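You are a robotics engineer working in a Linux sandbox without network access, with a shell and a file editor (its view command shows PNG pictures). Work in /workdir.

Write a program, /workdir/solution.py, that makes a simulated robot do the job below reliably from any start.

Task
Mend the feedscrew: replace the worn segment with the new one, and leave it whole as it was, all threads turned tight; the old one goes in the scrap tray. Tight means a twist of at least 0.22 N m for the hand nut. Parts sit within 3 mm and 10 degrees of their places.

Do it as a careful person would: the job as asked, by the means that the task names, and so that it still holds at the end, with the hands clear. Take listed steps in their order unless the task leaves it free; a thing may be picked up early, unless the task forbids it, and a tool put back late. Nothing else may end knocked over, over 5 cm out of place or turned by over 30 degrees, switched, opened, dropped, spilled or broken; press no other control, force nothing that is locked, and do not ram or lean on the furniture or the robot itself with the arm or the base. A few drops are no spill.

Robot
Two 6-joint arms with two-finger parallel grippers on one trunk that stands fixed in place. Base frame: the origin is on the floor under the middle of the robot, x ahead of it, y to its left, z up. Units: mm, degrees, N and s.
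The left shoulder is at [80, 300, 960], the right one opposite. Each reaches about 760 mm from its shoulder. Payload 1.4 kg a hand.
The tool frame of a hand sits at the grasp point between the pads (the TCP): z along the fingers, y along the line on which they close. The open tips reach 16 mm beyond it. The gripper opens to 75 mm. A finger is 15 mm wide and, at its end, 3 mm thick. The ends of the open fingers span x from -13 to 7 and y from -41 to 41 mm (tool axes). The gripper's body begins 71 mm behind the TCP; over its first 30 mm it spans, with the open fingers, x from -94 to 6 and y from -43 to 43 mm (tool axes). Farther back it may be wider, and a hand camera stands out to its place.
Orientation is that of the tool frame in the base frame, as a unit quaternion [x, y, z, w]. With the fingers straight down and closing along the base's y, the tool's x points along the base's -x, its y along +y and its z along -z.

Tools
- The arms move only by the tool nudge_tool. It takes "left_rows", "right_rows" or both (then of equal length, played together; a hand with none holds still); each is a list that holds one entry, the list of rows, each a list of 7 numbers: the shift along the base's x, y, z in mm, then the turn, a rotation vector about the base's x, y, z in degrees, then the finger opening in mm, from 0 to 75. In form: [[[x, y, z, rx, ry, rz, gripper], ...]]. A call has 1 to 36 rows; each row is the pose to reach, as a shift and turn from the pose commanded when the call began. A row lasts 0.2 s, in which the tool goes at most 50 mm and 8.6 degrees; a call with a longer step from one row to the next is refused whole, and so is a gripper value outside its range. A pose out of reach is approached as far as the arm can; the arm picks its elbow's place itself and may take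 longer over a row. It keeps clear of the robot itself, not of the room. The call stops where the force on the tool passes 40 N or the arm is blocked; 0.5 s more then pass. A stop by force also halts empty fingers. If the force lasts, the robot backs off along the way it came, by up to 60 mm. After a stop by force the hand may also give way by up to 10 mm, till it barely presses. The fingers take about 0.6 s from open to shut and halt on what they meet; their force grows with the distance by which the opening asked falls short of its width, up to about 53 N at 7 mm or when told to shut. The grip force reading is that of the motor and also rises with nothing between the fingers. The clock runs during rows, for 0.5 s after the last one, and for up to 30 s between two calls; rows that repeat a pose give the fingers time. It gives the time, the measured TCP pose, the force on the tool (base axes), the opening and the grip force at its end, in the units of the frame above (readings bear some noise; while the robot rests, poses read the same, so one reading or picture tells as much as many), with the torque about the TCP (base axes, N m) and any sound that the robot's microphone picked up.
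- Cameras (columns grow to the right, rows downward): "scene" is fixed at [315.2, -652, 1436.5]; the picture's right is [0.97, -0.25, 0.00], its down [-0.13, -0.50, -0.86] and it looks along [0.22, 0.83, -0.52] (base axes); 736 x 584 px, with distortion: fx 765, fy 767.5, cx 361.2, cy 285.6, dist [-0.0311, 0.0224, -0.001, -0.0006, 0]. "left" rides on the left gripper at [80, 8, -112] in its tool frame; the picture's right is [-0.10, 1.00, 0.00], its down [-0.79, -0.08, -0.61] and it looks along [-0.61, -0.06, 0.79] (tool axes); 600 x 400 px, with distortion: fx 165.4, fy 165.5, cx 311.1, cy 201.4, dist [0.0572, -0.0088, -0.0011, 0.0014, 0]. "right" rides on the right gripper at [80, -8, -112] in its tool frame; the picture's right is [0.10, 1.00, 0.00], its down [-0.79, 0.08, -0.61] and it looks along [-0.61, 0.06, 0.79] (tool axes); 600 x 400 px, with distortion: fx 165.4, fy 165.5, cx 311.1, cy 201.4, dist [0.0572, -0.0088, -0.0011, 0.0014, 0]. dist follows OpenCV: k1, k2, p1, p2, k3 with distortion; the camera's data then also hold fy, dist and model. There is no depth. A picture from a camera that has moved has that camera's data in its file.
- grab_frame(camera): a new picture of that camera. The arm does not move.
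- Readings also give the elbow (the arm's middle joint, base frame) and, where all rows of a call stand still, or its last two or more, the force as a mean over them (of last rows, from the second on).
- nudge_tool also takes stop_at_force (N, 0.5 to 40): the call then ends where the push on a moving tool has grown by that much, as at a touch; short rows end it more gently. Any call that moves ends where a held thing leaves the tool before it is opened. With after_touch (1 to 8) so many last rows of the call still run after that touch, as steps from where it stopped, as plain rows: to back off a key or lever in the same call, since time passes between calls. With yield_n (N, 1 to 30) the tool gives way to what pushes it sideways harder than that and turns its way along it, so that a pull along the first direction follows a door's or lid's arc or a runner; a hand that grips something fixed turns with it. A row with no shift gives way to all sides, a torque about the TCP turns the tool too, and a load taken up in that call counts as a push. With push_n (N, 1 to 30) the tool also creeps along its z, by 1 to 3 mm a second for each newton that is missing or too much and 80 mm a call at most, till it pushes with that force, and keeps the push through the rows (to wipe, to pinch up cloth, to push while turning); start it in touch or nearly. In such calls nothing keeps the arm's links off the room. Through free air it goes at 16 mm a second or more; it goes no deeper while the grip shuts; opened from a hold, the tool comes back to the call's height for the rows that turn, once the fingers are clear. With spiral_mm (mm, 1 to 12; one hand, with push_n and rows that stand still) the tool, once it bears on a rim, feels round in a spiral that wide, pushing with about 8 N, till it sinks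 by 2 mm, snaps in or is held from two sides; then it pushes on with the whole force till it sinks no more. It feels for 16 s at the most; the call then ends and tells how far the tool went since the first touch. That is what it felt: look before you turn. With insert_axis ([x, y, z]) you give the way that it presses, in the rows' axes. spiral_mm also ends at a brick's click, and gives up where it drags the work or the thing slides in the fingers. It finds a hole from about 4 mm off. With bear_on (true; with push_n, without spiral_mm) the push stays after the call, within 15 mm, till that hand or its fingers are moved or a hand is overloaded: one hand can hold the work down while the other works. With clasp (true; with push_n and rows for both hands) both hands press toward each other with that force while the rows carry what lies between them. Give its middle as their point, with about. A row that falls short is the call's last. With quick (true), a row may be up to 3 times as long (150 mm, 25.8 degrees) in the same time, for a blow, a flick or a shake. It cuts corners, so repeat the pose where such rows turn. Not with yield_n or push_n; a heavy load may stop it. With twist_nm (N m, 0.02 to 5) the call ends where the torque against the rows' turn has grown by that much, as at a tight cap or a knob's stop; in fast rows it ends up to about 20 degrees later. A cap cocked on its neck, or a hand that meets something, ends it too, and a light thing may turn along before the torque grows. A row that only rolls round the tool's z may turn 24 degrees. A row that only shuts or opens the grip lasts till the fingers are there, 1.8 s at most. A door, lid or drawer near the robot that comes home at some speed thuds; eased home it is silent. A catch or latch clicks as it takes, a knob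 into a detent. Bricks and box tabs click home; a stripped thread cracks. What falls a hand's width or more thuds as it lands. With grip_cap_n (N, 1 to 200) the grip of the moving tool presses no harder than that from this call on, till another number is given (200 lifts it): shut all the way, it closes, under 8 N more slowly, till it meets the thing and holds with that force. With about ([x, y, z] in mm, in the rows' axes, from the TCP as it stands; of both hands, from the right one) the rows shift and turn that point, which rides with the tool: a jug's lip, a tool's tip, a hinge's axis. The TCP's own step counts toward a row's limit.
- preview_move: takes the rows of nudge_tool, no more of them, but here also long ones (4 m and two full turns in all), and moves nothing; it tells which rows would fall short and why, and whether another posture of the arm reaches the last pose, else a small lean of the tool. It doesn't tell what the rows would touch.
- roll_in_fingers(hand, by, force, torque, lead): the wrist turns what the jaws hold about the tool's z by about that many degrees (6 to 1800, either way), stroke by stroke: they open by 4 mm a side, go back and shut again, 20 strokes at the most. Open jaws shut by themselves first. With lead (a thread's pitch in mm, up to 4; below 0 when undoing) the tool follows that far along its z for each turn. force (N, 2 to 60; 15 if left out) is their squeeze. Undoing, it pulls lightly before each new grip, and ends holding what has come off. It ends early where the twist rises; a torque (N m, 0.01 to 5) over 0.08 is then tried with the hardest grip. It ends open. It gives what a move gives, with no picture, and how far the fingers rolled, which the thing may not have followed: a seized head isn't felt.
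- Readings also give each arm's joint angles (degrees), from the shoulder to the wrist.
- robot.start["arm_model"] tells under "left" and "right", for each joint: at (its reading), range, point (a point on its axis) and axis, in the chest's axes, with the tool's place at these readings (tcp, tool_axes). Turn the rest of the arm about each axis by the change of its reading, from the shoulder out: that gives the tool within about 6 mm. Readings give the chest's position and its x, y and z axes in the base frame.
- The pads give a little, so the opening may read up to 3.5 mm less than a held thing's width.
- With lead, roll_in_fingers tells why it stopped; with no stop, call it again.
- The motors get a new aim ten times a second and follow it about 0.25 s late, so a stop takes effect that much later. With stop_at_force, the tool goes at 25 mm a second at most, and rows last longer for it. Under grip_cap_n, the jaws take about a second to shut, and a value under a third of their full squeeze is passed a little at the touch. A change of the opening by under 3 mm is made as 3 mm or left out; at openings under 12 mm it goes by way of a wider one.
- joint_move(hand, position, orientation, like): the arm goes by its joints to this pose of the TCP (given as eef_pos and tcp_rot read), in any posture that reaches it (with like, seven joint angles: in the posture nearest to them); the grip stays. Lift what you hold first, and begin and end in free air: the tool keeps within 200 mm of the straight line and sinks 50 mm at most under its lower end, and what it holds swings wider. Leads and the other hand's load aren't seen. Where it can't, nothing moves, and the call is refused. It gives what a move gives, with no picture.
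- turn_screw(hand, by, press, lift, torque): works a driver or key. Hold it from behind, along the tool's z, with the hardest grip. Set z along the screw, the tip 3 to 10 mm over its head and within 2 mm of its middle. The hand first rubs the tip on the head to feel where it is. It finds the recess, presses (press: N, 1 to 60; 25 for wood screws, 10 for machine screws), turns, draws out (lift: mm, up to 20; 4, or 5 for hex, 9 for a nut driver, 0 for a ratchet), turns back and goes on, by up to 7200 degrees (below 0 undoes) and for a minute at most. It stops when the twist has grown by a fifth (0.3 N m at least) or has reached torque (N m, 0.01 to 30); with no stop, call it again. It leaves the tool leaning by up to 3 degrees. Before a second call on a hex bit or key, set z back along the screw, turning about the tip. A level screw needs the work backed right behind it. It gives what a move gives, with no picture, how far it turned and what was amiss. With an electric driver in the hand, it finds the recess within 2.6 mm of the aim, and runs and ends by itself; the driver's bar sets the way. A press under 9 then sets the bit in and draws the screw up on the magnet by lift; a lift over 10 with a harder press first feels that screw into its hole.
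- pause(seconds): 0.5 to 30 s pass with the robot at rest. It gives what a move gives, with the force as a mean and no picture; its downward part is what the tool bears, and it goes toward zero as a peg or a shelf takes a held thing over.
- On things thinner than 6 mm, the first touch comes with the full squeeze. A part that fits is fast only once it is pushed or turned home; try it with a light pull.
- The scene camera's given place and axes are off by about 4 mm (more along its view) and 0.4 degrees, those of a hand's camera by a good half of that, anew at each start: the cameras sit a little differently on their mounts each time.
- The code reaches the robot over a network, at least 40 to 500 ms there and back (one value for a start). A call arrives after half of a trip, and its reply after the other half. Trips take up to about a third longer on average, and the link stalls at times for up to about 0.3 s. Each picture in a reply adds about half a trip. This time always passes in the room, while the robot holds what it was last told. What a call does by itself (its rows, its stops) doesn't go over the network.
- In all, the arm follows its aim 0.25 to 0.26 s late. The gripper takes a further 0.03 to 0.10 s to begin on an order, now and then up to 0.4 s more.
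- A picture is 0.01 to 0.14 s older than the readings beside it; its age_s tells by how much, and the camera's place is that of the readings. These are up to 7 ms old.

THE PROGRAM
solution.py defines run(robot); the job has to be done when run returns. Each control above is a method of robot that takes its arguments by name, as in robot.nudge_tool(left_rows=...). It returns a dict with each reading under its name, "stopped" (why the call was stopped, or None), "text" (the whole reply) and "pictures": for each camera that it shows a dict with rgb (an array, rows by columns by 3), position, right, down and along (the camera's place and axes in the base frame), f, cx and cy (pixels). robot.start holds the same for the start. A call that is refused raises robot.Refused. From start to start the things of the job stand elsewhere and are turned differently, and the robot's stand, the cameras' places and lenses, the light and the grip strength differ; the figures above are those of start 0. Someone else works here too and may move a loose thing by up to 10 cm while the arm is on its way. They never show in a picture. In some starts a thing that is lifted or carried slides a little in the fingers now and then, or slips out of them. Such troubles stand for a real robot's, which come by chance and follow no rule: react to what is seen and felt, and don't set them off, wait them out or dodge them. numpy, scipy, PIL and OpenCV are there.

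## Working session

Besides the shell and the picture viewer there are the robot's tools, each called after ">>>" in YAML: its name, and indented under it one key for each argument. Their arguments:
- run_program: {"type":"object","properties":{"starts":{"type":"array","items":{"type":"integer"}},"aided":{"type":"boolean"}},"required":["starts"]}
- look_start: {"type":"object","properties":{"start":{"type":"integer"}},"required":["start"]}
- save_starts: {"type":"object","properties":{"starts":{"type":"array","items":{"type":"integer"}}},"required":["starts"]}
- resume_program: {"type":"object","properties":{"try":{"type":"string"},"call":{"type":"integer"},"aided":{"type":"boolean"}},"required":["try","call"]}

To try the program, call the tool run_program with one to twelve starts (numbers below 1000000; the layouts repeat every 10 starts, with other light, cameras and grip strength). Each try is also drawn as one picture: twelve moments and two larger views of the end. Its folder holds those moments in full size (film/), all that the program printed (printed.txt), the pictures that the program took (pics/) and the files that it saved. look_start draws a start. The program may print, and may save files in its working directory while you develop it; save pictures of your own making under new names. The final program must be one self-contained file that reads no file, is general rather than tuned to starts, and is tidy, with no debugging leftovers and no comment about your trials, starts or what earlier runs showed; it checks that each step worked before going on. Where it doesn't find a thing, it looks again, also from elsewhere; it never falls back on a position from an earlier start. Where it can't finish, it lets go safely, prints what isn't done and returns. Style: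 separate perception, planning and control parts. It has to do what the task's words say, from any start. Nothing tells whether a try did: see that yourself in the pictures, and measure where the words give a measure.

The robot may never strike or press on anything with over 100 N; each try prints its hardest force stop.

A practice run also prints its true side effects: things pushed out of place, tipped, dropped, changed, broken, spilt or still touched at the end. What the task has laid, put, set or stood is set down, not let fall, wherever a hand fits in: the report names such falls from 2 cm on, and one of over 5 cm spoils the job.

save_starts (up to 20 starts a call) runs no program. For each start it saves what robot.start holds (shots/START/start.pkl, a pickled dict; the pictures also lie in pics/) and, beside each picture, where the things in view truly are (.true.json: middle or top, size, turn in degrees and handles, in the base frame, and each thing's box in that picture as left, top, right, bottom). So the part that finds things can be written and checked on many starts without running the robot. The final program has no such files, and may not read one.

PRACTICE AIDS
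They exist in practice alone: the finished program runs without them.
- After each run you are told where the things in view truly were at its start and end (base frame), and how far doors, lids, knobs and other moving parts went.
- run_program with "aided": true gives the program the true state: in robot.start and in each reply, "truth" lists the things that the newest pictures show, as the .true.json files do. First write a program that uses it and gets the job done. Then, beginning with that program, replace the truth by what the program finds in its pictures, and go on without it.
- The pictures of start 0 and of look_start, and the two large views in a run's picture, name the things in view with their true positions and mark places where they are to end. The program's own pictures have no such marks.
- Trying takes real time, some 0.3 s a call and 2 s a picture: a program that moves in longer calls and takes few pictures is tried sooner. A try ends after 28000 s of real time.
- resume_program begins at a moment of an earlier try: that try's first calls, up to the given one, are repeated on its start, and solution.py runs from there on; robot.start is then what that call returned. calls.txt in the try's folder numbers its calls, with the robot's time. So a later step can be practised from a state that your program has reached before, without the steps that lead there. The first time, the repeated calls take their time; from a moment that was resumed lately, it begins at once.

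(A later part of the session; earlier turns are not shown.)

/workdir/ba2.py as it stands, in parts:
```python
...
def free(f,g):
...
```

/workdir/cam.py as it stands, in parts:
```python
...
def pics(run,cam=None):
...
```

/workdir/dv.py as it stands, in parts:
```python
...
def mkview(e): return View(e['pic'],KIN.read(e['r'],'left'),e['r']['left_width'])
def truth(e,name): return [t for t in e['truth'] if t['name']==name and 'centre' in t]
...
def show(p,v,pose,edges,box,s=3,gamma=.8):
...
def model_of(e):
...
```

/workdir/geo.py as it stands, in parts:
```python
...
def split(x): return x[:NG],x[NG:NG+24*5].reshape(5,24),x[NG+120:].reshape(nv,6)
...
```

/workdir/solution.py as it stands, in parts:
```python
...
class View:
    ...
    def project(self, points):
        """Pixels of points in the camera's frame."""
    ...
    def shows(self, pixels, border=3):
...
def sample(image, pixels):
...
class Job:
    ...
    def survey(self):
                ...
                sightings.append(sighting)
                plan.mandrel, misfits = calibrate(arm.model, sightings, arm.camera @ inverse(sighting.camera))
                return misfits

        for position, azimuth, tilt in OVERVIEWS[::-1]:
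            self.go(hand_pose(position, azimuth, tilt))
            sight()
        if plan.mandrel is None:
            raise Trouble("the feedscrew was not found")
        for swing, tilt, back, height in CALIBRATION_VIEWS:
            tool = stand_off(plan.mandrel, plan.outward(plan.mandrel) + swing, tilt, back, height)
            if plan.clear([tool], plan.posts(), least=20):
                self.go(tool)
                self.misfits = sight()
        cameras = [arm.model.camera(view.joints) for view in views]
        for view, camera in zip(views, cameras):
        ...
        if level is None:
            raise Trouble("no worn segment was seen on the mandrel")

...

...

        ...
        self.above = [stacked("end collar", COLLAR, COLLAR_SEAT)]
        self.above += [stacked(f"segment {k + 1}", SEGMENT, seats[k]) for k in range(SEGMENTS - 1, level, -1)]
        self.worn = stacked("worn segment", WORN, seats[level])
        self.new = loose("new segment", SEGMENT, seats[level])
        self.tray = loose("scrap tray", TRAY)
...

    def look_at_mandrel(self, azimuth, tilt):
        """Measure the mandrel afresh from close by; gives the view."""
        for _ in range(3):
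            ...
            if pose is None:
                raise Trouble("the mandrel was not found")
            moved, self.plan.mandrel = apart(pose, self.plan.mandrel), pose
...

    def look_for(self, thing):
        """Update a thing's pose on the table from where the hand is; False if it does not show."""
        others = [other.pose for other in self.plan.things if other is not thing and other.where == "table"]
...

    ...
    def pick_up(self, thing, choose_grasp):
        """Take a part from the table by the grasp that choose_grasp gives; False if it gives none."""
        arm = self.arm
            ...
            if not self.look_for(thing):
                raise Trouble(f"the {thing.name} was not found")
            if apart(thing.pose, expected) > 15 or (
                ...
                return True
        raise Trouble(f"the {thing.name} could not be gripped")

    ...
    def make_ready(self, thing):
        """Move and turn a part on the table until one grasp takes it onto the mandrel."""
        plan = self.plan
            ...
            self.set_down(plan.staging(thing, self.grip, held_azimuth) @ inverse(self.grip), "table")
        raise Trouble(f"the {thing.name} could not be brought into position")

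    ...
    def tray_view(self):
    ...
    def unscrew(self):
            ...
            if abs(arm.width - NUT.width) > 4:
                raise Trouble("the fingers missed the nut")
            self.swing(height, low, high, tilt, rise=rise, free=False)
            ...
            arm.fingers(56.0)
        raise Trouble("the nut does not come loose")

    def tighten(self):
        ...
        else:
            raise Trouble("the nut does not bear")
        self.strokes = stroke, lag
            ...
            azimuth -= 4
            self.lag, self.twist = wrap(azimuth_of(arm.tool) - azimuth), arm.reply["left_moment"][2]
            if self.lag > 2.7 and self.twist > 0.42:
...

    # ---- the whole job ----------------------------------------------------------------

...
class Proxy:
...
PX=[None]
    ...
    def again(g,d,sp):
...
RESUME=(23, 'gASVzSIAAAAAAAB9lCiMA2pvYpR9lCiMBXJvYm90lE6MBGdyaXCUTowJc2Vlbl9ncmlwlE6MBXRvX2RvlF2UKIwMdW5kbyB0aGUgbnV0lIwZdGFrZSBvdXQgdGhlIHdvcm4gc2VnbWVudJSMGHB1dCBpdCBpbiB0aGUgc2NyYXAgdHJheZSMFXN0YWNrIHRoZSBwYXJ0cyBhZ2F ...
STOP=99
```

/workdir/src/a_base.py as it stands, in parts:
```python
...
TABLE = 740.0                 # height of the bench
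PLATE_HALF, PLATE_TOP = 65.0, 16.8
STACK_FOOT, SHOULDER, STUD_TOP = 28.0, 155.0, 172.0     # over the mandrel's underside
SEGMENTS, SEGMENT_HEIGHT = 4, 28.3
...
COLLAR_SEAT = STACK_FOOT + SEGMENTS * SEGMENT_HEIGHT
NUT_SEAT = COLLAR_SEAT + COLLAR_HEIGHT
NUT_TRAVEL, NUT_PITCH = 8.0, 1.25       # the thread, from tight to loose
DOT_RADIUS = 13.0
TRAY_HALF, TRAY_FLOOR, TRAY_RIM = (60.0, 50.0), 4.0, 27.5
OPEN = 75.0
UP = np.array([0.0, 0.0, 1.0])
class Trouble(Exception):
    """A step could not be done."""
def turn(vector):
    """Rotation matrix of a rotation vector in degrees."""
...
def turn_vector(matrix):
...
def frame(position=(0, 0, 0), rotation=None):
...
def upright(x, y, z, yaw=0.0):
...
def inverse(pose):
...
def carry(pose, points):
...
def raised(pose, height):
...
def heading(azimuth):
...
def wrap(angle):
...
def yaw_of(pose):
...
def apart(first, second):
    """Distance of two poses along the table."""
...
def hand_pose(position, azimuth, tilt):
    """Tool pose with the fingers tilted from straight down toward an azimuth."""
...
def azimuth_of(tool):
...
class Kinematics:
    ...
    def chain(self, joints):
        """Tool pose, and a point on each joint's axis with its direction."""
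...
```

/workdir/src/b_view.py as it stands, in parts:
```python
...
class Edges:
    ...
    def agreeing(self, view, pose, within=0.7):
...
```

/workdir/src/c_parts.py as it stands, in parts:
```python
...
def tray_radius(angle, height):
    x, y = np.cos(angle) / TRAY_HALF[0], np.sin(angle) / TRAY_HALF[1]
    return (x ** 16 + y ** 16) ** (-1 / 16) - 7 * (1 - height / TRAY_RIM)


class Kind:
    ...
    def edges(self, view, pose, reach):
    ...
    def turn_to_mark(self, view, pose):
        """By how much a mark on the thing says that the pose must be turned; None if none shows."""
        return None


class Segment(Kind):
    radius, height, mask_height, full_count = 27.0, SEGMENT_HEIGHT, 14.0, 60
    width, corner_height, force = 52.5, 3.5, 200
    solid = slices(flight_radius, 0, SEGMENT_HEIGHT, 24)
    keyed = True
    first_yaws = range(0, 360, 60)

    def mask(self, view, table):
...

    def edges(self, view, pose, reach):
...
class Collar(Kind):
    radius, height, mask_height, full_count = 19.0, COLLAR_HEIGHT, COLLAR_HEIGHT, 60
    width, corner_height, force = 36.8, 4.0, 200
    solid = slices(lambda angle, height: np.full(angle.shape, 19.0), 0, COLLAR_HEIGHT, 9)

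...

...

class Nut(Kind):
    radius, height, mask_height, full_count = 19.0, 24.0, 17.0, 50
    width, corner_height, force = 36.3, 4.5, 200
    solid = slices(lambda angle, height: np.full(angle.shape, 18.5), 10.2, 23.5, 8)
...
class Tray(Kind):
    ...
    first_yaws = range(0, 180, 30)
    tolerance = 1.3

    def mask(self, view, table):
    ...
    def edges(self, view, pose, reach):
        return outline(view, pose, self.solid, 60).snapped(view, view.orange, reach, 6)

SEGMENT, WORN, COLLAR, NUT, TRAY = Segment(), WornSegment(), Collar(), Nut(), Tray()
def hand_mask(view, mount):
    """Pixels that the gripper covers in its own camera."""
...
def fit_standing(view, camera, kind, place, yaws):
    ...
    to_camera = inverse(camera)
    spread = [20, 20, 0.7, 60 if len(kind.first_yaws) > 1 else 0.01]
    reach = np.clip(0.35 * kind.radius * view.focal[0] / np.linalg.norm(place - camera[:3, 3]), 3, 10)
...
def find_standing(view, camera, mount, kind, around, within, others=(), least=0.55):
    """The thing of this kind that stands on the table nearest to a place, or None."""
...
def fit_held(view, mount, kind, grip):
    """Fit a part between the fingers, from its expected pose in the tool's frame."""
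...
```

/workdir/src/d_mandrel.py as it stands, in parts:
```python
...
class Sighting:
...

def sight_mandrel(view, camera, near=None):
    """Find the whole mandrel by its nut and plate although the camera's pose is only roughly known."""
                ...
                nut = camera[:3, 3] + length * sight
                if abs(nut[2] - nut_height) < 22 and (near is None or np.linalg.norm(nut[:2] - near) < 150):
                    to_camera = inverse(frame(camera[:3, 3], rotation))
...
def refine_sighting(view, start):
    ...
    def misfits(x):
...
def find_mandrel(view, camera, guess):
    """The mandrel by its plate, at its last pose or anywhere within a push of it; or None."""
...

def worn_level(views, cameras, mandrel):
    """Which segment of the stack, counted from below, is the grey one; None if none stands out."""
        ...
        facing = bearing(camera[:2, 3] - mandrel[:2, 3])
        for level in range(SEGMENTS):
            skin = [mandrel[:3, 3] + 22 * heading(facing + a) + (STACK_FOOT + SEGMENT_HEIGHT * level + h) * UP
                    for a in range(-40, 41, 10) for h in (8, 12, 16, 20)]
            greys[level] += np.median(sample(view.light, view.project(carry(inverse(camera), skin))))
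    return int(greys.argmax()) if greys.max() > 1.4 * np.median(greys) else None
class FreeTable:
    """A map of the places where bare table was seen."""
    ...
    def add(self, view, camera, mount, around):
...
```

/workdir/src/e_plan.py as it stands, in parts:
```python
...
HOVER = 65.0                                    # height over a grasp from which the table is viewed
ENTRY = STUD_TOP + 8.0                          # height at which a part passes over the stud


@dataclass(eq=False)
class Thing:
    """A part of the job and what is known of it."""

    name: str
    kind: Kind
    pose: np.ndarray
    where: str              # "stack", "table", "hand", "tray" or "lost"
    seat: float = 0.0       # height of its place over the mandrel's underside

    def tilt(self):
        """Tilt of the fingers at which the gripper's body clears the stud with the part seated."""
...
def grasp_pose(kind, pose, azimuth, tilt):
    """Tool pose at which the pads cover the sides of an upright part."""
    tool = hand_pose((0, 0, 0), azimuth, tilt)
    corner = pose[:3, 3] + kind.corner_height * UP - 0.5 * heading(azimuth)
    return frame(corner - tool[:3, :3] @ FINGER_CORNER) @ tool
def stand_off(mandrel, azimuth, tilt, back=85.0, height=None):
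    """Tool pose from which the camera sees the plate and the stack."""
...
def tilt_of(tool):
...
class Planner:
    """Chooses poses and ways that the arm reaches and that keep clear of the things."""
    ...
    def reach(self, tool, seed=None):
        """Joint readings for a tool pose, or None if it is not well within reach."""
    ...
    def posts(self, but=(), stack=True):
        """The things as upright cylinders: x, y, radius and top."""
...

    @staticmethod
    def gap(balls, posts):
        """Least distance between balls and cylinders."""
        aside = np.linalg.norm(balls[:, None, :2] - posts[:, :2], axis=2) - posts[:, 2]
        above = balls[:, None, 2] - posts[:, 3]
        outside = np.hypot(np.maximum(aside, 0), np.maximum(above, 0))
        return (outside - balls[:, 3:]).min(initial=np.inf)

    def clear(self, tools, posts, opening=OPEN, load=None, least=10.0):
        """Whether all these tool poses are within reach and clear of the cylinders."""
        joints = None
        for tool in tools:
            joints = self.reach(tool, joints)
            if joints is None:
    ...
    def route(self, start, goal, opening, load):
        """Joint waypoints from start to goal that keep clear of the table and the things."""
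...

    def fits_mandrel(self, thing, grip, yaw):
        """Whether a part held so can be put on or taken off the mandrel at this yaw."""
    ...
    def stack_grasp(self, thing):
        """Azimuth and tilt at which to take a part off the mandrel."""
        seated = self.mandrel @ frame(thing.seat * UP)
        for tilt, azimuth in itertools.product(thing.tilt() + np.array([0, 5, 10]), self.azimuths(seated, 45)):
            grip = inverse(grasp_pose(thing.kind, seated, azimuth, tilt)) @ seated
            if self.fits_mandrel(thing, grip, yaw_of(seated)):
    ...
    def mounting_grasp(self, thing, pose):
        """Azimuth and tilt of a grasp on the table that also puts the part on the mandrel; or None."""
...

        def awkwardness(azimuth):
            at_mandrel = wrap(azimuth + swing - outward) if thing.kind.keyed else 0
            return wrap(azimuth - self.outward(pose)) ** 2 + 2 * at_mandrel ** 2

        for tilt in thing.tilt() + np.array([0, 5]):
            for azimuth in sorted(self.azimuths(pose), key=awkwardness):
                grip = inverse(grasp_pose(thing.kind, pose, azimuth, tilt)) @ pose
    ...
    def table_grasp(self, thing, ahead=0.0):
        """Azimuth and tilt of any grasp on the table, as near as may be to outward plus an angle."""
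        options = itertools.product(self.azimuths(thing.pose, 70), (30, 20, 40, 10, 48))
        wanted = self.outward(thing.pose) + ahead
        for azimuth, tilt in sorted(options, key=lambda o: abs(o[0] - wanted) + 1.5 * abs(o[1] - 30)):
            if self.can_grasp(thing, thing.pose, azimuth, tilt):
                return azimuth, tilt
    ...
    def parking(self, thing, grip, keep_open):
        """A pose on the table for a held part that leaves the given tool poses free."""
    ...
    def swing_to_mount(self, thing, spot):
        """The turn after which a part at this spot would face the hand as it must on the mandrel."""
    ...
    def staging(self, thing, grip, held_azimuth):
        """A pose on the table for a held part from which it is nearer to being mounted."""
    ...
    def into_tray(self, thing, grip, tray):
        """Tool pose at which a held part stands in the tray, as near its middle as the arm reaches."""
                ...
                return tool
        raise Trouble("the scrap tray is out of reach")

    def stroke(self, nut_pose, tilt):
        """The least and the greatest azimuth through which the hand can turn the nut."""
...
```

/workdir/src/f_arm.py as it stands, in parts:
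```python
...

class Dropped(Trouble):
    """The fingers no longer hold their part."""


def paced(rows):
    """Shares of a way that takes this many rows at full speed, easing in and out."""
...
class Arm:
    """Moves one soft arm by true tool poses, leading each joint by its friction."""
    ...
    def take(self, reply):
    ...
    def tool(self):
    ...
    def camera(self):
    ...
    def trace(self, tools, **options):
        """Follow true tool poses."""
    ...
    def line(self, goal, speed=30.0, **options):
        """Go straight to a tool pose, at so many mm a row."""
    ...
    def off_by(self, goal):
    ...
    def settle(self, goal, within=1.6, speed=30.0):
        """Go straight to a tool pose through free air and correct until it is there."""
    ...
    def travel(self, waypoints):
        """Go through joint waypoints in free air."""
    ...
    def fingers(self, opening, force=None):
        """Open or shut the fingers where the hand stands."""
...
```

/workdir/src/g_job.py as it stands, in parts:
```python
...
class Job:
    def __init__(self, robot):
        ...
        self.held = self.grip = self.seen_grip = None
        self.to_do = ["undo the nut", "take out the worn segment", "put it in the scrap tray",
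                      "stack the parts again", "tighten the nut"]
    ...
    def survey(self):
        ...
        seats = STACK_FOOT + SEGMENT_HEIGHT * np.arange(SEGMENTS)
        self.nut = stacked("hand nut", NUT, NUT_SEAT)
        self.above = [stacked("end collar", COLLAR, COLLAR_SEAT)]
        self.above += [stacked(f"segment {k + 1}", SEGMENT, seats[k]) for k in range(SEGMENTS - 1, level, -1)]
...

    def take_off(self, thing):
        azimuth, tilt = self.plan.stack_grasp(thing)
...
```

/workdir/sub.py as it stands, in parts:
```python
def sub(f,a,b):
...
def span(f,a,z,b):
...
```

```bash
cd /workdir; grep -h survey runs/023*/printed.txt | cut -c1-110; cat > t3.py <<'E'
from dv import *
K={'hand nut':NUT,'end collar':COLLAR,'segment':SEGMENT,'worn segment':WORN}
def shares(v,cam,mandrel,kind,hs):
    out=[]
    for h in hs:
        pose=inverse(cam)@mandrel@frame(h*UP);ed=kind.edges(v,pose,2);out.append(ed.agreeing(v,pose,1.0)/kind.full_count)
    return np.array(out)
for run in sys.argv[1:]:
  for e in pics(run):
    if e['mandrel'] is None or not e['tag'] or not e['tag'].startswith(('take_off','tighten','mount','unscrew')): continue
    v=mkview(e);m=model_of(e);cam=m.camera(v.joints);T=m.tool(v.joints)
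    if not 70<apart(T,e['mandrel'])<100 or T[2,3]<860: continue
    M=find_mandrel(v,cam,e['mandrel']);tm=truth(e,'mandrel')[0]
    top=max([t for t in e['truth'] if t['name'] in K and 'centre' in t and np.hypot(*(np.array(t['centre'])-tm['centre'])[:2])<10],key=lambda t:t['centre'][2])
    k=K[top['name']];h0=top['centre'][2]-740-k.height/2;hs=np.arange(20,175,1.5);s=shares(v,cam,M,k,hs)
    s=np.convolve(s,[.25,.5,.25],'same')
    near=np.abs(hs-h0)<6;above=hs>h0+6
    nxt={'hand nut':None,'end collar':NUT}.get(top['name'],COLLAR if h0>100 else SEGMENT)
    sn=shares(v,cam,M,nxt,hs[hs>h0+k.height-3]).max() if nxt else 0
    print(e['n'],e['tag'][:8],top['name'][:6],f"h{h0:.0f} best {hs[near][s[near].argmax()]-h0:+.1f} {s[near].max():.2f} above {s[above].max(initial=0):.2f} below {s[hs<h0-6].max(initial=0):.2f} next {sn:.2f}")
E
python t3.py 023_start20 023_start25 023_start29
```

```text
23@34 survey [4.1 2.7 1.6 2.1 1.3 1.1 1.  0.9 1.5 2.3] err [-1.5  0.9  0. ] yaw 0 tilt 0 [-0.  -1.4  0.7 -1.5 
23@42 survey [1.7 2.6 1.4 0.7 0.6 0.9 1.7 1.4 1.3 2.1] err [-1.   0.2  0. ] yaw 0 tilt 0 [ 0.  -1.   0.6  2.1 
  File "solution.py", line 1309, in survey
23@36 survey [6.3 1.2 2.6 1.8 1.5 1.2 0.9 1.3 1.9 2.5] err [-0.1  1.2  0. ] yaw -0 tilt 0 [-0.  -1.1  0.4 -0.5
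  File "solution.py", line 1309, in survey
  File "solution.py", line 1309, in survey
23@37 survey [4.  1.4 2.2 2.  1.4 0.3 1.  0.8 0.8 2.3] err [-0.3  1.   0. ] yaw -0 tilt 0 [ 0.  -1.2  0.3 -0.6
23@35 survey [4.7 1.7 2.4 1.7 1.  0.9 0.9 1.4 1.1 2.7] err [-3.   0.2  0. ] yaw -1 tilt 0 [ 0.  -1.2  0.5  0.6
25 unscrew  hand n h157 best -0.5 0.60 above 0.15 below 0.15 next 0.00
113 take_off hand n h165 best +0.5 0.64 above 0.16 below 0.14 next 0.00
127 take_off end co h141 best +0.5 0.52 above 0.23 below 0.32 next 0.06
148 take_off segmen h113 best +0.2 0.67 above 0.18 below 0.67 next 0.20
164 take_off segmen h85 best -0.3 0.96 above 0.26 below 0.57 next 0.28
180 take_off worn s h56 best +0.1 0.69 above 0.38 below 0.68 next 0.35
205 mount ne segmen h28 best -0.4 0.89 above 0.29 below 0.21 next 0.35
241 mount se segmen h56 best +0.1 0.79 above 0.28 below 0.62 next 0.37
275 mount se segmen h85 best -0.3 0.63 above 0.31 below 0.55 next 0.33
298 mount en segmen h113 best +0.2 0.28 above 0.19 below 0.56 next 0.28
317 mount ha end co h141 best -1.0 0.19 above 0.24 below 0.28 next 0.08
25 unscrew  hand n h157 best -0.5 0.54 above 0.12 below 0.10 next 0.00
119 take_off hand n h165 best +0.5 0.57 above 0.15 below 0.10 next 0.00
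133 take_off end co h141 best +0.5 0.66 above 0.20 below 0.27 next 0.00
149 take_off segmen h113 best +0.2 0.63 above 0.18 below 0.67 next 0.18
169 take_off segmen h85 best -0.3 0.90 above 0.17 below 0.51 next 0.18
185 take_off worn s h56 best +0.1 0.66 above 0.28 below 0.60 next 0.25
25 unscrew  hand n h157 best +1.0 0.62 above 0.17 below 0.16 next 0.00
113 take_off hand n h165 best +0.5 0.57 above 0.12 below 0.12 next 0.00
127 take_off end co h141 best +0.5 0.53 above 0.22 below 0.25 next 0.00
142 take_off segmen h113 best -1.3 0.68 above 0.28 below 0.69 next 0.32
159 take_off segmen h85 best -0.3 0.89 above 0.25 below 0.60 next 0.28
179 take_off worn s h56 best +0.1 0.72 above 0.32 below 0.60 next 0.28
```

```bash
cd /workdir; cp -r src src_v1; cat > ed.py <<'E'
from sub import *
sub('a_base.py','TRAY_HALF, TRAY_FLOOR, TRAY_RIM = (60.0, 50.0), 4.0, 27.5','TRAY_HALF, TRAY_FLOOR, TRAY_RIM = (60.0, 50.0), 4.0, 26.5')
sub('a_base.py','NUT_TRAVEL, NUT_PITCH = 8.0, 1.25       # the thread, from tight to loose','NUT_LOOSE, NUT_PITCH = NUT_SEAT + 8.0, 1.25     # the nut\'s height at the start of its thread')
sub('c_parts.py','- 7 * (1 - height / TRAY_RIM)','- 2 * (1 - height / TRAY_RIM)')
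sub('c_parts.py','''        """By how much a mark on the thing says that the pose must be turned; None if none shows."""
        return None
''','''        """By how much a mark on the thing says that the pose must be turned; None if none shows."""
        return None

    def grip_height(self, azimuth):
        """Height of the fingers' lower corner, for a hand at this azimuth in the part's frame."""
        return self.corner_height

    def unsteadiness(self, azimuth):
        """How poor a grip from this azimuth is, as the swing of the hand that a good one is worth."""
        return 0.0
''')
sub('c_parts.py','width, corner_height, force = 52.5, 3.5, 200','width, corner_height = 52.5, 0.5')
sub('c_parts.py','width, corner_height, force = 36.8, 4.0, 200','width, corner_height = 36.8, 4.0')
sub('c_parts.py','width, corner_height, force = 36.3, 4.5, 200','width, corner_height = 36.3, 4.5')
sub('c_parts.py','''    @staticmethod
    def dot(view, pose):''','''    @staticmethod
    def low_crest(azimuth):
        """Height of the lower of the two crests on which the pads bear."""
        return (SEGMENT_HEIGHT * (azimuth + 90) / 360 - 2.5) % (SEGMENT_HEIGHT / 2) + 2.5

    def grip_height(self, azimuth):
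        return np.clip(self.low_crest(azimuth) - 7.5, self.corner_height, 6.0)

    def unsteadiness(self, azimuth):
        return 15 * max(abs(self.low_crest(azimuth) - 12) - 3, 0)

    @staticmethod
    def dot(view, pose):''')
sub('c_parts.py',"    tolerance = 1.3\n","    tolerance = 1.8\n")
sub('c_parts.py',"view.orange, reach, 6)","view.orange, 1.5 * reach + 1, 6)")
sub('c_parts.py',"spread = [20, 20, 0.7, 60","spread = [20, 20, 1.2, 60")
sub('d_mandrel.py','def sight_mandrel(view, camera, near=None):','def sight_mandrel(view, camera):')
sub('d_mandrel.py',' < 22 and (near is None or np.linalg.norm(nut[:2] - near) < 150):',' < 22:')
sub('d_mandrel.py','''def worn_level(views''','''def height_on_shaft(view, camera, kind, mandrel, lowest):
    """The greatest height at which a part of this kind shows on the shaft; None if at none."""
    heights = np.arange(lowest - 4.5, STUD_TOP + 4, 1.5)
    poses = [inverse(camera) @ raised(mandrel, height) for height in heights]
    shares = [kind.edges(view, pose, 2).agreeing(view, pose, 1.0) / kind.full_count for pose in poses]
    shares = np.convolve(shares, [0.25, 0.5, 0.25], "same")
    if shares.max() < 0.42:
        return None
    near_top = np.abs(heights - heights[shares >= 0.42].max()) < 8
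    return heights[near_top][shares[near_top].argmax()]


def worn_index(views''')
sub('d_mandrel.py','''        for level in range(SEGMENTS):
            skin = [mandrel[:3, 3] + 22 * heading(facing + a) + (STACK_FOOT + SEGMENT_HEIGHT * level + h) * UP''','''        for index in range(SEGMENTS):
            skin = [mandrel[:3, 3] + 22 * heading(facing + a) + (STACK_FOOT + SEGMENT_HEIGHT * index + h) * UP''')
sub('d_mandrel.py','greys[level] +=','greys[index] +=')
# planner
sub('e_plan.py','''    seat: float = 0.0       # height of its place over the mandrel's underside
''','''    seat: float = 0.0       # height of its place over the mandrel's underside
    level: float = 0.0      # the height that it has while on the stack
''')
sub('e_plan.py','corner = pose[:3, 3] + kind.corner_height * UP - 0.5 * heading(azimuth)','corner = pose[:3, 3] + kind.grip_height(azimuth - yaw_of(pose)) * UP - 0.5 * heading(azimuth)')
sub('e_plan.py','''    def fits_mandrel(self''','''    def awkwardness(self, thing, pose, azimuth, ahead=0.0):
        """Cost of a grasp: its swing from outward plus an angle, and how poorly it holds."""
        swing = wrap(azimuth - self.outward(pose) - ahead)
        return swing ** 2 + thing.kind.unsteadiness(azimuth - yaw_of(pose)) ** 2

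    def on_shaft(self, height, yaw=None):
        """Pose of a part on the mandrel's axis."""
        return self.mandrel @ upright(0, 0, height, 0 if yaw is None else yaw - yaw_of(self.mandrel))

    def fits_mandrel(self''')
span('e_plan.py','        seated = self.mandrel @ frame','            grip = inverse(grasp_pose(thing.kind, seated','''        seated = self.on_shaft(thing.seat)
        azimuths = sorted(self.azimuths(seated, 45), key=lambda a: self.awkwardness(thing, seated, a))
        for tilt, azimuth in itertools.product(thing.tilt() + np.array([0, 5, 10]), azimuths):
''')
sub('e_plan.py','''        def awkwardness(azimuth):
            at_mandrel = wrap(azimuth + swing - outward) if thing.kind.keyed else 0
            return wrap(azimuth - self.outward(pose)) ** 2 + 2 * at_mandrel ** 2
''','''        def cost(azimuth):
            at_mandrel = wrap(azimuth + swing - outward) if thing.kind.keyed else 0
            return self.awkwardness(thing, pose, azimuth) + at_mandrel ** 2
''')
sub('e_plan.py','key=awkwardness)','key=cost)')
sub('e_plan.py','''        wanted = self.outward(thing.pose) + ahead
        for azimuth, tilt in sorted(options, key=lambda o: abs(o[0] - wanted) + 1.5 * abs(o[1] - 30)):
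''','''        for azimuth, tilt in sorted(options, key=lambda option: (
                self.awkwardness(thing, thing.pose, option[0], ahead) + 3 * (option[1] - 30) ** 2)):
''')
span('e_plan.py','    def stroke(self',None,'''    def tray_view(self, thing, grip, tray):
        """Tool pose over the tray from which it shows under a held part."""
        tool = self.into_tray(thing, grip, tray)
        for back in (20, 40, 60, 0):
            view = frame(110 * UP - back * heading(azimuth_of(tool))) @ tool
            if self.clear([view], self.posts(), load=(thing.kind, grip)):
                return view
        return raised(tool, 40)

    def viewpoints(self, place):
        """Tool poses from which to search round a place: from three sides, then from high up."""
        for swing in (0, -35, 35):
            azimuth = self.outward(place) + swing
            tools = [hand_pose(np.r_[place[:2, 3], TABLE + height] - back * heading(azimuth), azimuth, tilt)
                     for height, back, tilt in ((200, 30, 20), (180, 60, 30), (240, 90, 28))]
            yield from itertools.islice((t for t in tools if self.clear([t], self.posts(), least=25)), 1)
        yield from OVERVIEWS

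    def stroke(self, tilt):
        """The least and the greatest azimuth through which the hand can turn the nut."""
        outward, ends = self.outward(self.mandrel), []
        for side in (-1, 1):
            angle = 0
            while angle < 60 and self.clear(
                    [grasp_pose(NUT, self.on_shaft(height), outward + side * (angle + 5), tilt)
                     for height in (NUT_SEAT, NUT_LOOSE + 8)], self.posts(stack=False)):
                angle += 5
            ends.append(outward + side * angle)
        if ends[1] - ends[0] < 20:
            raise Trouble("there is no room to turn the nut")
        return ends
''')
sub('e_plan.py','''passes over the stud

''','''passes over the stud
RAISED_JOINTS = np.array([0.0, 0, 92, 80, 90, 0])
OVERVIEWS = [hand_pose((300, 400, 1030), 20, 22), hand_pose((330, 250, 1030), -10, 22),
             hand_pose((320, 110, 1030), -36, 22)]
# Views of the mandrel for the calibration: azimuth from outward, tilt, distance back, height.
CALIBRATION_VIEWS = [(0, 27, 80, 220), (-50, 30, 80, 205), (-30, 45, 90, 145), (0, 35, 85, 190),
                     (0, 35, 170, 130), (30, 45, 90, 145), (50, 30, 80, 205)]

''')
sub('f_arm.py','''class Dropped(Trouble):
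    """The fingers no longer hold their part."""


''','''FULL_GRIP = 200


''')
E
python ed.py
cat >> src/f_arm.py <<'E'


class Hand(Arm):
    """The working arm with the part that it holds."""

    def __init__(self, robot):
        super().__init__(robot, "left")
        self.plan = Planner(self.model)
        self.held = None
        self.grip = self.seen_grip = None       # the held part's pose in the tool: as planned, as seen

    @property
    def held_height(self):
        return (self.tool @ self.grip)[2, 3] - TABLE

    def at_shaft(self):
        """Whether the fingers are round the shaft."""
        return (self.plan.mandrel is not None and apart(self.tool, self.plan.mandrel) < 45
                and self.tool[2, 3] < TABLE + STUD_TOP + 40)

    def go(self, tool):
        """Take the hand through free air to a pose."""
        goal = self.plan.reach(tool)
        if goal is None:
            raise Trouble("a pose is out of reach")
        for _ in range(3):
            load = None if self.held is None else (self.held.kind, self.grip)
            whole = self.travel(self.plan.route(self.joints, goal, self.width, load))
            self.check_grip()
            if self.off_by(tool) < 10:
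                return
            if not whole:
                break
        raise Trouble("the hand does not get to its place")

    def reach_round(self, tool):
        """From the stand-off, bring the open fingers round the stack."""
        self.line(frame(-40 * heading(azimuth_of(tool))) @ tool)
        self.settle(tool, speed=15)

    def back_off(self):
        self.line(frame(15 * UP - 70 * heading(azimuth_of(self.tool))) @ self.tool, speed=25)
        self.check_grip()

    def rise(self, height):
        self.line(raised(self.tool, height))
        self.check_grip()

    def check_grip(self):
        if self.held is not None and self.width < 0.5 * self.held.kind.height:
            thing, self.held = self.held, None
            thing.where, thing.pose = "lost", upright(*self.tool[:2, 3], TABLE)
            raise Trouble(f"the {thing.name} slipped out of the fingers")

    def shut_on(self, thing):
        """Shut the fingers on a part; False, with the fingers open, if they do not hold it."""
        kind = thing.kind
        self.fingers(0.0, FULL_GRIP)
        if not -9 < self.width - kind.width < 3:
            self.fingers(OPEN)
            return False
        self.grip = inverse(self.tool) @ thing.pose
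        self.grip[1, 3] -= carry(self.grip, 0.5 * kind.height * UP)[1]
        self.seen_grip, _ = fit_held(self.view(), self.model.mount, kind, self.grip)
        self.held, thing.where = thing, "hand"
        return True

    def has_slid(self, view):
        """Whether the held part lies askew, or no longer as it lay when it was gripped."""
        seen, share = fit_held(view, self.model.mount, self.held.kind, self.seen_grip)
        self.last_change = (seen @ inverse(self.seen_grip), share)
        return self.width < self.held.kind.width - 3

    def let_go(self, where):
        thing, pose = self.held, self.tool @ self.grip
        self.fingers(min(OPEN, thing.kind.width + (12 if where == "tray" else 22)))
        thing.pose, thing.level = upright(*pose[:2, 3], TABLE, yaw_of(pose)), pose[2, 3] - TABLE
        thing.where, self.held = where, None

    def set_down(self, tool, where):
        """Lower the held part from above until it stands, let go and rise."""
        self.line(raised(tool, 6))
        self.check_grip()
        self.line(raised(tool, -1.5), speed=5, free=False)
        self.check_grip()
        self.let_go(where)
        self.rise(HOVER)

    def slide(self, goal):
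        """Wriggle the held part along the shaft with a light push; gives the height it gets to."""
        sense = np.sign(goal - self.held_height)
        twists = itertools.cycle((0, 0, 6, -6, 12, -12) if self.held.kind.keyed else (0,))
        twist, stalls, lean = next(twists), 0, 0.0
        yaw = yaw_of(self.tool @ self.grip)
        if self.held.kind.keyed and sense < 0:
            yaw = yaw_of(self.plan.mandrel)

        def tool_at(height, aside, swing):
            pose = self.plan.on_shaft(height, yaw)
            middle = carry(pose, 0.5 * self.held.kind.height * UP)
            return frame(middle + aside, turn(swing)) @ frame(-middle) @ pose @ inverse(self.grip)

        while True:
            before = self.held_height
            radius, push = min(1.5 + 0.7 * stalls, 3.5), min(2.0 + 0.3 * stalls, 3.0)
            circle = [tool_at(before + sense, radius * heading(a), lean * heading(90 - a) + twist * UP)
                      for a in range(0, 361, 45)]
            self.trace(circle + [tool_at(before + sense, 0.0, twist * UP)], free=False, push=-sense * push)
            self.check_grip()
            height = self.held_height
            gain = sense * (height - before)
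            stalls = stalls + 1 if gain < 2.0 else 0
            if sense * (goal - height) < (3.0 if stalls else 0.0) or stalls > 6:
                return height
            if gain < 4.0 and height < SHOULDER - 8:
                lean = 2.5
            if stalls:
                twist = next(twists)

    def lift_off(self):
        """Draw the held part up and off the shaft, wriggling it where it catches."""
        start, first = self.tool, self.held_height
        height, top = first, self.plan.mandrel[2, 3] - TABLE + ENTRY + 3
        while height < top:
            height = min(height + (8 if height == first else 22), top)
            self.line(raised(start, height - first), speed=12, free=False)
            self.check_grip()
            if height - self.held_height > 6 and height - self.slide(height) > 4:
                raise Trouble(f"the {self.held.name} sticks on the shaft")
        self.back_off()
E
cat > src/g_job.py <<'E'


class Scout:
    """Takes the hand's camera to where things show, and keeps the plan's picture of them."""

    def __init__(self, hand):
        self.hand, self.plan = hand, hand.plan

    def view_from(self, tool):
        self.hand.go(tool)
        return self.hand.view()

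    def sight(self, view, sightings):
        """Add a view to the calibration; False if it shows that the mandrel has moved."""
        hand, plan, sighting = self.hand, self.plan, None
        if plan.mandrel is not None:
            sighting = refine_sighting(view, inverse(hand.camera) @ plan.mandrel)
        sighting = sighting or sight_mandrel(view, hand.camera)
        if sighting is None:
            return True
        sightings.append(sighting)
        plan.mandrel, self.misfits = calibrate(hand.model, sightings, hand.camera @ inverse(sighting.camera))
        return self.misfits.max() < 10

    def calibrate(self):
        """Find the mandrel and calibrate the hand on it; gives all views and those of the mandrel."""
        plan = self.plan

        def tour():
            yield from OVERVIEWS
            for swing, tilt, back, height in CALIBRATION_VIEWS if plan.mandrel is not None else ():
                tool = stand_off(plan.mandrel, plan.outward(plan.mandrel) + swing, tilt, back, height)
                if plan.clear([tool], plan.posts(), least=20):
                    yield tool

        views, sightings = [], []
        for tool in tour():
            views.append(self.view_from(tool))
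            if not self.sight(views[-1], sightings):
                raise Trouble("the mandrel has been moved")
        if len(sightings) < 4:
            raise Trouble("the feedscrew was not found")
        return views, sightings

    def survey(self):
        """Find the things of the job; gives them from the nut down, then the new segment and the tray."""
        plan, model = self.plan, self.hand.model
        views, sightings = self.calibrate()
        cameras = [model.camera(view.joints) for view in views]
        plan.free_table = FreeTable()
        for view, camera in zip(views, cameras):
            plan.free_table.add(view, camera, model.mount, plan.mandrel[:3, 3])
        worn = worn_index([s.view for s in sightings], [plan.mandrel @ s.camera for s in sightings], plan.mandrel)
        if worn is None:
            raise Trouble("no worn segment was seen on the mandrel")

        def stacked(name, kind, seat, level=None):
            return Thing(name, kind, plan.on_shaft(seat), "stack", seat, level or seat)

        def loose(name, kind, seat=0.0):
            for view, camera in zip(views, cameras):
                pose = find_standing(view, camera, model.mount, kind, plan.mandrel[:3, 3], 380)
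                if pose is not None and apart(pose, plan.mandrel) > 85:
                    return Thing(name, kind, pose, "table", seat)
            return Thing(name, kind, plan.mandrel, "lost", seat)

        seats = STACK_FOOT + SEGMENT_HEIGHT * np.arange(SEGMENTS)
        return [stacked("hand nut", NUT, NUT_LOOSE, NUT_SEAT), stacked("end collar", COLLAR, COLLAR_SEAT),
                *(stacked(f"segment {k + 1}", SEGMENT, seats[k]) for k in range(SEGMENTS - 1, worn, -1)),
                stacked("worn segment", WORN, seats[worn]), loose("new segment", SEGMENT, seats[worn]),
                loose("scrap tray", TRAY)]

    def look_at_mandrel(self, azimuth, tilt):
        """Measure the mandrel afresh from close by; gives the view."""
        hand, plan = self.hand, self.plan
        for _ in range(3):
            elsewhere = plan.viewpoints(plan.mandrel)
            for count, tool in enumerate(itertools.chain([stand_off(plan.mandrel, azimuth, tilt)], elsewhere)):
                view = self.view_from(tool)
                pose = find_mandrel(view, hand.camera, plan.mandrel)
                if pose is not None:
                    break
            else:
                raise Trouble("the mandrel was not found")
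            moved, plan.mandrel = apart(pose, plan.mandrel), pose
            if moved < 12 and count == 0:
                return view
        raise Trouble("the mandrel does not show from close by")

    def look_on_shaft(self, thing):
        """The height at which a part shows on the shaft, from one side or another; else None."""
        plan = self.plan
        azimuth, tilt = plan.stack_grasp(thing)
        for swing in (0, -25, 25):
            if plan.clear([stand_off(plan.mandrel, azimuth + swing, tilt)], plan.posts()):
                view = self.look_at_mandrel(azimuth + swing, tilt)
                lowest = NUT_SEAT if thing.kind is NUT else thing.seat
                height = height_on_shaft(view, self.hand.camera, thing.kind, plan.mandrel, lowest)
                if height is not None:
                    return height
        return None

    def standing(self):
        return [thing for thing in self.plan.things if thing.where == "table"]

    def look_for(self, thing, within=140):
        """Update a thing's pose on the table from where the hand is; False if it does not show."""
        hand = self.hand
        others = [other.pose for other in self.standing() if other is not thing] + [self.plan.mandrel]
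        pose = find_standing(hand.view(), hand.camera, hand.model.mount, thing.kind, thing.pose[:3, 3],
                             within, others)
        if pose is not None:
            thing.pose, thing.where = pose, "table"
        return pose is not None

    def search(self, thing):
        """Look for a thing on the table from several places."""
        for tool in self.plan.viewpoints(thing.pose):
            self.hand.go(tool)
            if self.look_for(thing, 450):
                return
        thing.where = "lost"
        raise Trouble(f"the {thing.name} was not found")

    def notice_newcomer(self, place):
        """Whether a thing has been moved to near a place; its pose is then updated."""
        hand, standing = self.hand, self.standing()
        view, known = hand.view(), [thing.pose for thing in standing] + [self.plan.mandrel]
        for kind in {thing.kind for thing in standing}:
            pose = find_standing(view, hand.camera, hand.model.mount, kind, place[:3, 3], kind.radius + 70, known)
            if pose is not None and apart(pose, self.plan.mandrel) > PLATE_HALF + kind.radius:
                min((t for t in standing if t.kind is kind), key=lambda t: apart(t.pose, pose)).pose = pose
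                return True
        return False

    def tray_is_filled(self, tray):
        """Whether something lies in the tray, as seen from one side or another."""
        for tool in self.plan.viewpoints(tray.pose):
            if tray_holds_something(self.view_from(tool), self.hand.camera, self.hand.model.mount, tray.pose):
                return True
        return False


class NutTurner:
    """Turns the hand nut by swinging the tilted hand round it, stroke by stroke."""

    RELEASED = 56.0                     # opening at which the fingers pass round the nut
    TIGHT_LAG, TIGHT_TWIST = 2.7, 0.42  # how far the soft arm trails, and what it reads, at a tight nut

    def __init__(self, hand, scout, nut):
        self.hand, self.plan, self.nut = hand, hand.plan, nut
        azimuth, self.tilt = self.plan.stack_grasp(nut)
        hand.opening = OPEN
        scout.look_at_mandrel(azimuth, self.tilt)
        self.low, self.high = self.plan.stroke(self.tilt)
        self.rise = (self.high - self.low) / 360 * NUT_PITCH
        self.most_strokes = int(2 * (NUT_LOOSE - NUT_SEAT) / self.rise)
        self.azimuth = azimuth
        hand.reach_round(self.tool_at(azimuth))

    def tool_at(self, azimuth, rise=0.0):
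        return grasp_pose(NUT, self.plan.on_shaft(self.nut.level + rise), azimuth, self.tilt)

    def swing(self, azimuth, speed=7.5, rise=0.0, **options):
        """Swing the hand round the nut's axis; gives the angle by which it falls short."""
        first, self.azimuth = self.azimuth, azimuth
        if not self.hand.trace([self.tool_at(first + share * (azimuth - first), share * rise)
                                for share in paced(abs(azimuth - first) / speed)], **options):
            self.azimuth = azimuth_of(self.hand.tool)
        self.nut.level = np.clip(self.nut.level + rise, NUT_SEAT, NUT_LOOSE)
        return np.sign(azimuth - first) * wrap(azimuth - azimuth_of(self.hand.tool))

    def grip(self, azimuth, force):
        """Open, swing to an azimuth and take hold of the nut there."""
        self.hand.fingers(self.RELEASED)
        self.swing(azimuth)
        self.hand.settle(self.tool_at(azimuth), within=2.5)
        self.hand.fingers(0.0, force)
        if abs(self.hand.width - NUT.width) > 4:
            raise Trouble("the fingers missed the nut")

    def leave(self):
        self.hand.fingers(OPEN)
        self.swing((self.low + self.high) / 2)
        self.hand.back_off()

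    def lifts(self):
        """Try with a light pull whether the nut is off its thread."""
        start = self.hand.tool
        self.hand.line(raised(start, 6), speed=4, free=False)
        lifted = self.hand.tool[2, 3] - start[2, 3]
        self.hand.line(start, speed=4, free=False)
        return lifted > 3.5

    def undo(self):
        """Turn the nut until it sits loose on the stud."""
        for stroke in range(self.most_strokes):
            self.grip(self.low, 25 if stroke else FULL_GRIP)
            self.swing(self.high, rise=self.rise, free=False)
            if self.nut.level >= NUT_LOOSE and self.lifts():
                return self.leave()
        raise Trouble("the nut does not come loose")

    def run_down(self):
        """Turn the nut with a light grip until it bears."""
        for _ in range(self.most_strokes):
            self.grip(self.high, 20)
            if self.swing(self.low, rise=-self.rise, free=False, push=0.7, twist_nm=0.25) > 2.0:
                return
        raise Trouble("the nut does not bear")

    def pull_up(self):
        """Turn the nut on in small steps with the full grip; whether it gets tight."""
        self.grip(min((self.low + self.high) / 2 + 25, self.high), FULL_GRIP)
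        while self.azimuth > max(self.low + 4, (self.low + self.high) / 2 - 30):
            self.lag = self.swing(self.azimuth - 4, speed=3, free=False)
            self.twist = self.hand.reply["left_moment"][2]
            if self.lag > self.TIGHT_LAG and (self.twist > self.TIGHT_TWIST or self.lag > 1.7 * self.TIGHT_LAG):
                self.swing(self.azimuth + self.lag, speed=3, free=False)
                return True
        return False

    def tighten(self):
        for _ in range(6):
            self.run_down()
            if self.pull_up():
                return self.leave()
        raise Trouble("the nut does not get tight")


# ======================================================================================
# The job
# ======================================================================================

class Job:
    """The steps of the job. Each can be taken up again from wherever its part is."""

    ATTEMPTS = 6

    def __init__(self, robot):
        self.robot = robot
        self.hand = Hand(robot)
        self.plan, self.scout = self.hand.plan, Scout(self.hand)
        self.troubles = (Trouble, robot.Refused)

    # ---- taking and leaving parts -----------------------------------------------------

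    def pick_up(self, thing, choose_grasp):
        """Take a part from the table by the grasp that choose_grasp gives; False if it gives none."""
        hand = self.hand
        for _ in range(6):
            expected, grasp = thing.pose, choose_grasp()
            if grasp is None:
                return False
            hand.opening = OPEN
            hand.go(raised(grasp_pose(thing.kind, expected, *grasp), HOVER))
            if not self.scout.look_for(thing):
                self.scout.search(thing)
                continue
            turned = abs(wrap(yaw_of(thing.pose) - yaw_of(expected))) if thing.kind.keyed else 0
            if apart(thing.pose, expected) > 15 or turned > 12:
                continue
            tool = grasp_pose(thing.kind, thing.pose, *grasp)
            hand.line(raised(tool, 22))
            hand.settle(tool, speed=12)
            holds = hand.shut_on(thing)
            hand.rise(HOVER)
            if holds:
                return True
        raise Trouble(f"the {thing.name} could not be gripped")

    def lay_down(self, choose_pose):
        """Set the held part on the table at the pose that choose_pose gives, if that is still free."""
        hand = self.hand
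        for _ in range(3):
            pose = choose_pose()
            hand.go(raised(pose @ inverse(hand.grip), HOVER))
            if not self.scout.notice_newcomer(pose):
                return hand.set_down(pose @ inverse(hand.grip), "table")
        raise Trouble("no place on the table stays free")

    def park(self):
        hand, plan, new = self.hand, self.plan, self.new
        grasp = plan.mounting_grasp(new, new.pose) if new.where == "table" else None
        keep_open = [] if grasp is None else [grasp_pose(SEGMENT, new.pose, *grasp)]
        self.lay_down(lambda: plan.parking(hand.held, hand.grip, keep_open))

    def check_on_shaft(self, thing):
        """Look where on the shaft a part sits; it counts as lost if it does not show there."""
        self.hand.opening = OPEN
        height = self.scout.look_on_shaft(thing)
        if height is None:
            thing.where, thing.pose = "lost", self.plan.mandrel
            raise Trouble(f"the {thing.name} does not show on the shaft")
        thing.level = thing.seat if abs(height - thing.seat) < 3 else height

    def take_off(self, thing):
        hand, plan = self.hand, self.plan
        self.check_on_shaft(thing)
        thing.pose = plan.on_shaft(thing.level)
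        hand.reach_round(grasp_pose(thing.kind, thing.pose, *plan.stack_grasp(thing)))
        if not hand.shut_on(thing):
            raise Trouble(f"the {thing.name} could not be gripped")
        hand.lift_off()

    def put_on(self):
        """Thread the held part on the shaft and lower it to its seat."""
        hand, plan, thing = self.hand, self.plan, self.hand.held

        def tool_at(height):
            facing = plan.outward(plan.mandrel) - azimuth_of(inverse(hand.grip))
            return plan.on_shaft(height, None if thing.kind.keyed else facing) @ inverse(hand.grip)

        azimuth, tilt = azimuth_of(tool_at(ENTRY)), tilt_of(tool_at(ENTRY))
        if hand.has_slid(self.scout.look_at_mandrel(azimuth, tilt)):
            raise Trouble(f"the {thing.name} has slid in the fingers")
        hand.line(frame(-55 * heading(azimuth)) @ tool_at(ENTRY + 3))
        hand.line(tool_at(ENTRY + 1))
        hand.check_grip()
        hand.settle(tool_at(STUD_TOP + 3), within=1.3, speed=10)
        self.lag = hand.slide(thing.seat) - thing.seat
        if self.lag > 3:
            raise Trouble(f"the {thing.name} does not go down the shaft")
        hand.let_go("stack")
        hand.back_off()

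    # ---- the steps --------------------------------------------------------------------

    def survey(self):
        for arm in (Arm(self.robot, "right"), self.hand):
            arm.opening = OPEN
            if arm.tool[2, 3] < 1000 and self.plan.mandrel is None:
                arm.travel([RAISED_JOINTS])
        self.plan.things = self.scout.survey()
        self.nut, *self.above, self.worn, self.new, self.tray = self.plan.things

    def make_ready(self, thing):
        """Move and turn a part on the table until one grasp takes it onto the mandrel."""
        hand, plan = self.hand, self.plan
        for _ in range(5):
            if plan.mounting_grasp(thing, thing.pose) is not None:
                return
            self.pick_up(thing, lambda: plan.table_grasp(
                thing, np.clip(-0.5 * plan.swing_to_mount(thing, thing.pose), -50, 50)))
            held_azimuth = azimuth_of(thing.pose @ inverse(hand.grip))
            self.lay_down(lambda: plan.staging(thing, hand.grip, held_azimuth))
        raise Trouble(f"the {thing.name} could not be brought into position")

    def unscrew(self):
        NutTurner(self.hand, self.scout, self.nut).undo()

    def lay_aside(self, thing):
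        if thing.where == "stack":
            self.take_off(thing)
            self.park()

    def scrap(self):
        """Put the worn segment in the tray."""
        hand, plan, worn, tray = self.hand, self.plan, self.worn, self.tray
        if worn.where == "stack":
            self.take_off(worn)
        elif worn.where == "table":
            self.pick_up(worn, lambda: plan.table_grasp(worn))
        for _ in range(4 if hand.held is worn else 0):
            expected = tray.pose
            hand.go(plan.tray_view(worn, hand.grip, tray))
            if not self.scout.look_for(tray):
                self.scout.search(tray)
            elif apart(tray.pose, expected) < 30:
                tool = plan.into_tray(worn, hand.grip, tray)
                hand.go(raised(tool, 40))
                hand.set_down(tool, "tray")
                break
        if worn.where != "tray":
            raise Trouble("the scrap tray does not stay in its place")
        if not self.scout.tray_is_filled(tray):
            worn.where = "lost"
            raise Trouble("the worn segment does not show in the tray")

    def mount(self, thing):
        """Put a part on the shaft and see that it sits at its height."""
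        if thing.where == "stack" and abs(thing.level - thing.seat) >= 3:
            self.lay_aside(thing)
        if thing.where == "table":
            for _ in range(3):
                self.make_ready(thing)
                if self.pick_up(thing, lambda: self.plan.mounting_grasp(thing, thing.pose)):
                    break
            else:
                raise Trouble(f"the {thing.name} could not be brought into position")
            self.put_on()
        self.check_on_shaft(thing)
        if thing.level != thing.seat:
            raise Trouble(f"the {thing.name} does not sit in its place")

    def tighten(self):
        turner = self.turner = NutTurner(self.hand, self.scout, self.nut)
        turner.tighten()
        self.check_on_shaft(self.nut)
        if self.nut.level > NUT_SEAT + 2.5:
            self.unscrew()
            raise Trouble("the nut is tight before it has reached its seat")

    def steps(self):
        """What remains after the survey: each step's name, method and arguments."""
        aside = [self.nut, *self.above]
        return [("turn the new segment to face the hand", self.make_ready, self.new),
                ("undo the hand nut", self.unscrew),
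                *((f"take off the {thing.name}", self.lay_aside, thing) for thing in aside),
                ("put the worn segment in the scrap tray", self.scrap),
                *((f"put on the {thing.name}", self.mount, thing) for thing in [self.new, *aside[::-1]]),
                ("tighten the hand nut", self.tighten)]

    # ---- when a step fails ------------------------------------------------------------

    def free_hand(self):
        """Leave a held part in a safe place and take the open hand into free air."""
        hand = self.hand
        hand.check_grip()
        if hand.held is not None and hand.at_shaft():
            try:
                hand.lift_off()
            except Trouble:
                if hand.held is not None:
                    hand.let_go("stack")
        if hand.held is not None:
            self.park()
        hand.fingers(OPEN)
        if hand.at_shaft():
            hand.back_off()
        elif hand.tool[2, 3] < TABLE + HOVER:
            hand.rise(HOVER)

    def find_again(self, thing):
        """Look for a lost thing on the shaft if it can be there, on the table and in the tray."""
        under = [other for other in self.plan.things if other.where == "stack" and other.seat >= thing.seat]
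        if thing.kind is not TRAY and not under and self.nut.level > NUT_SEAT:
            height = self.scout.look_on_shaft(thing)
            if height is not None:
                thing.where, thing.level = "stack", height
                return
        try:
            self.scout.search(thing)
        except Trouble:
            if thing is not self.worn or not self.scout.tray_is_filled(self.tray):
                raise
            thing.where = "tray"

    def persist(self, step, *arguments):
        """Take a step; after a trouble, free the hand and take it again."""
        for attempt in range(self.ATTEMPTS):
            try:
                if attempt:
                    self.free_hand()
                for thing in self.plan.things:
                    if thing.where == "lost":
                        self.find_again(thing)
                return step(*arguments)
            except self.troubles as trouble:
                print(f"Trouble: {trouble}.")
        raise Trouble("giving up")

    def withdraw(self):
        """Let go and take the hand clear of everything."""
        for _ in range(2):
            try:
                self.free_hand()
                return self.hand.go(OVERVIEWS[1])
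            except self.troubles as trouble:
                print(f"Trouble: {trouble}.")

    def work(self):
        """Do the job; gives the names of the steps that are not done."""
        try:
            self.persist(self.survey)
        except Trouble:
            return ["the whole job"]
        steps = self.steps()
        for count, (_, *step) in enumerate(steps):
            try:
                self.persist(*step)
            except Trouble:
                return [name for name, *_ in steps[count:]]
        return []


def run(robot):
    job = Job(robot)
    undone = job.work()
    job.withdraw()
    print("Not done: " + "; ".join(undone) + "." if undone else "The feedscrew is mended.")
E
cat >> src/c_parts.py <<'E'


def tray_holds_something(view, camera, mount, tray):
    """Whether much of the tray's inside shows another colour than its own."""
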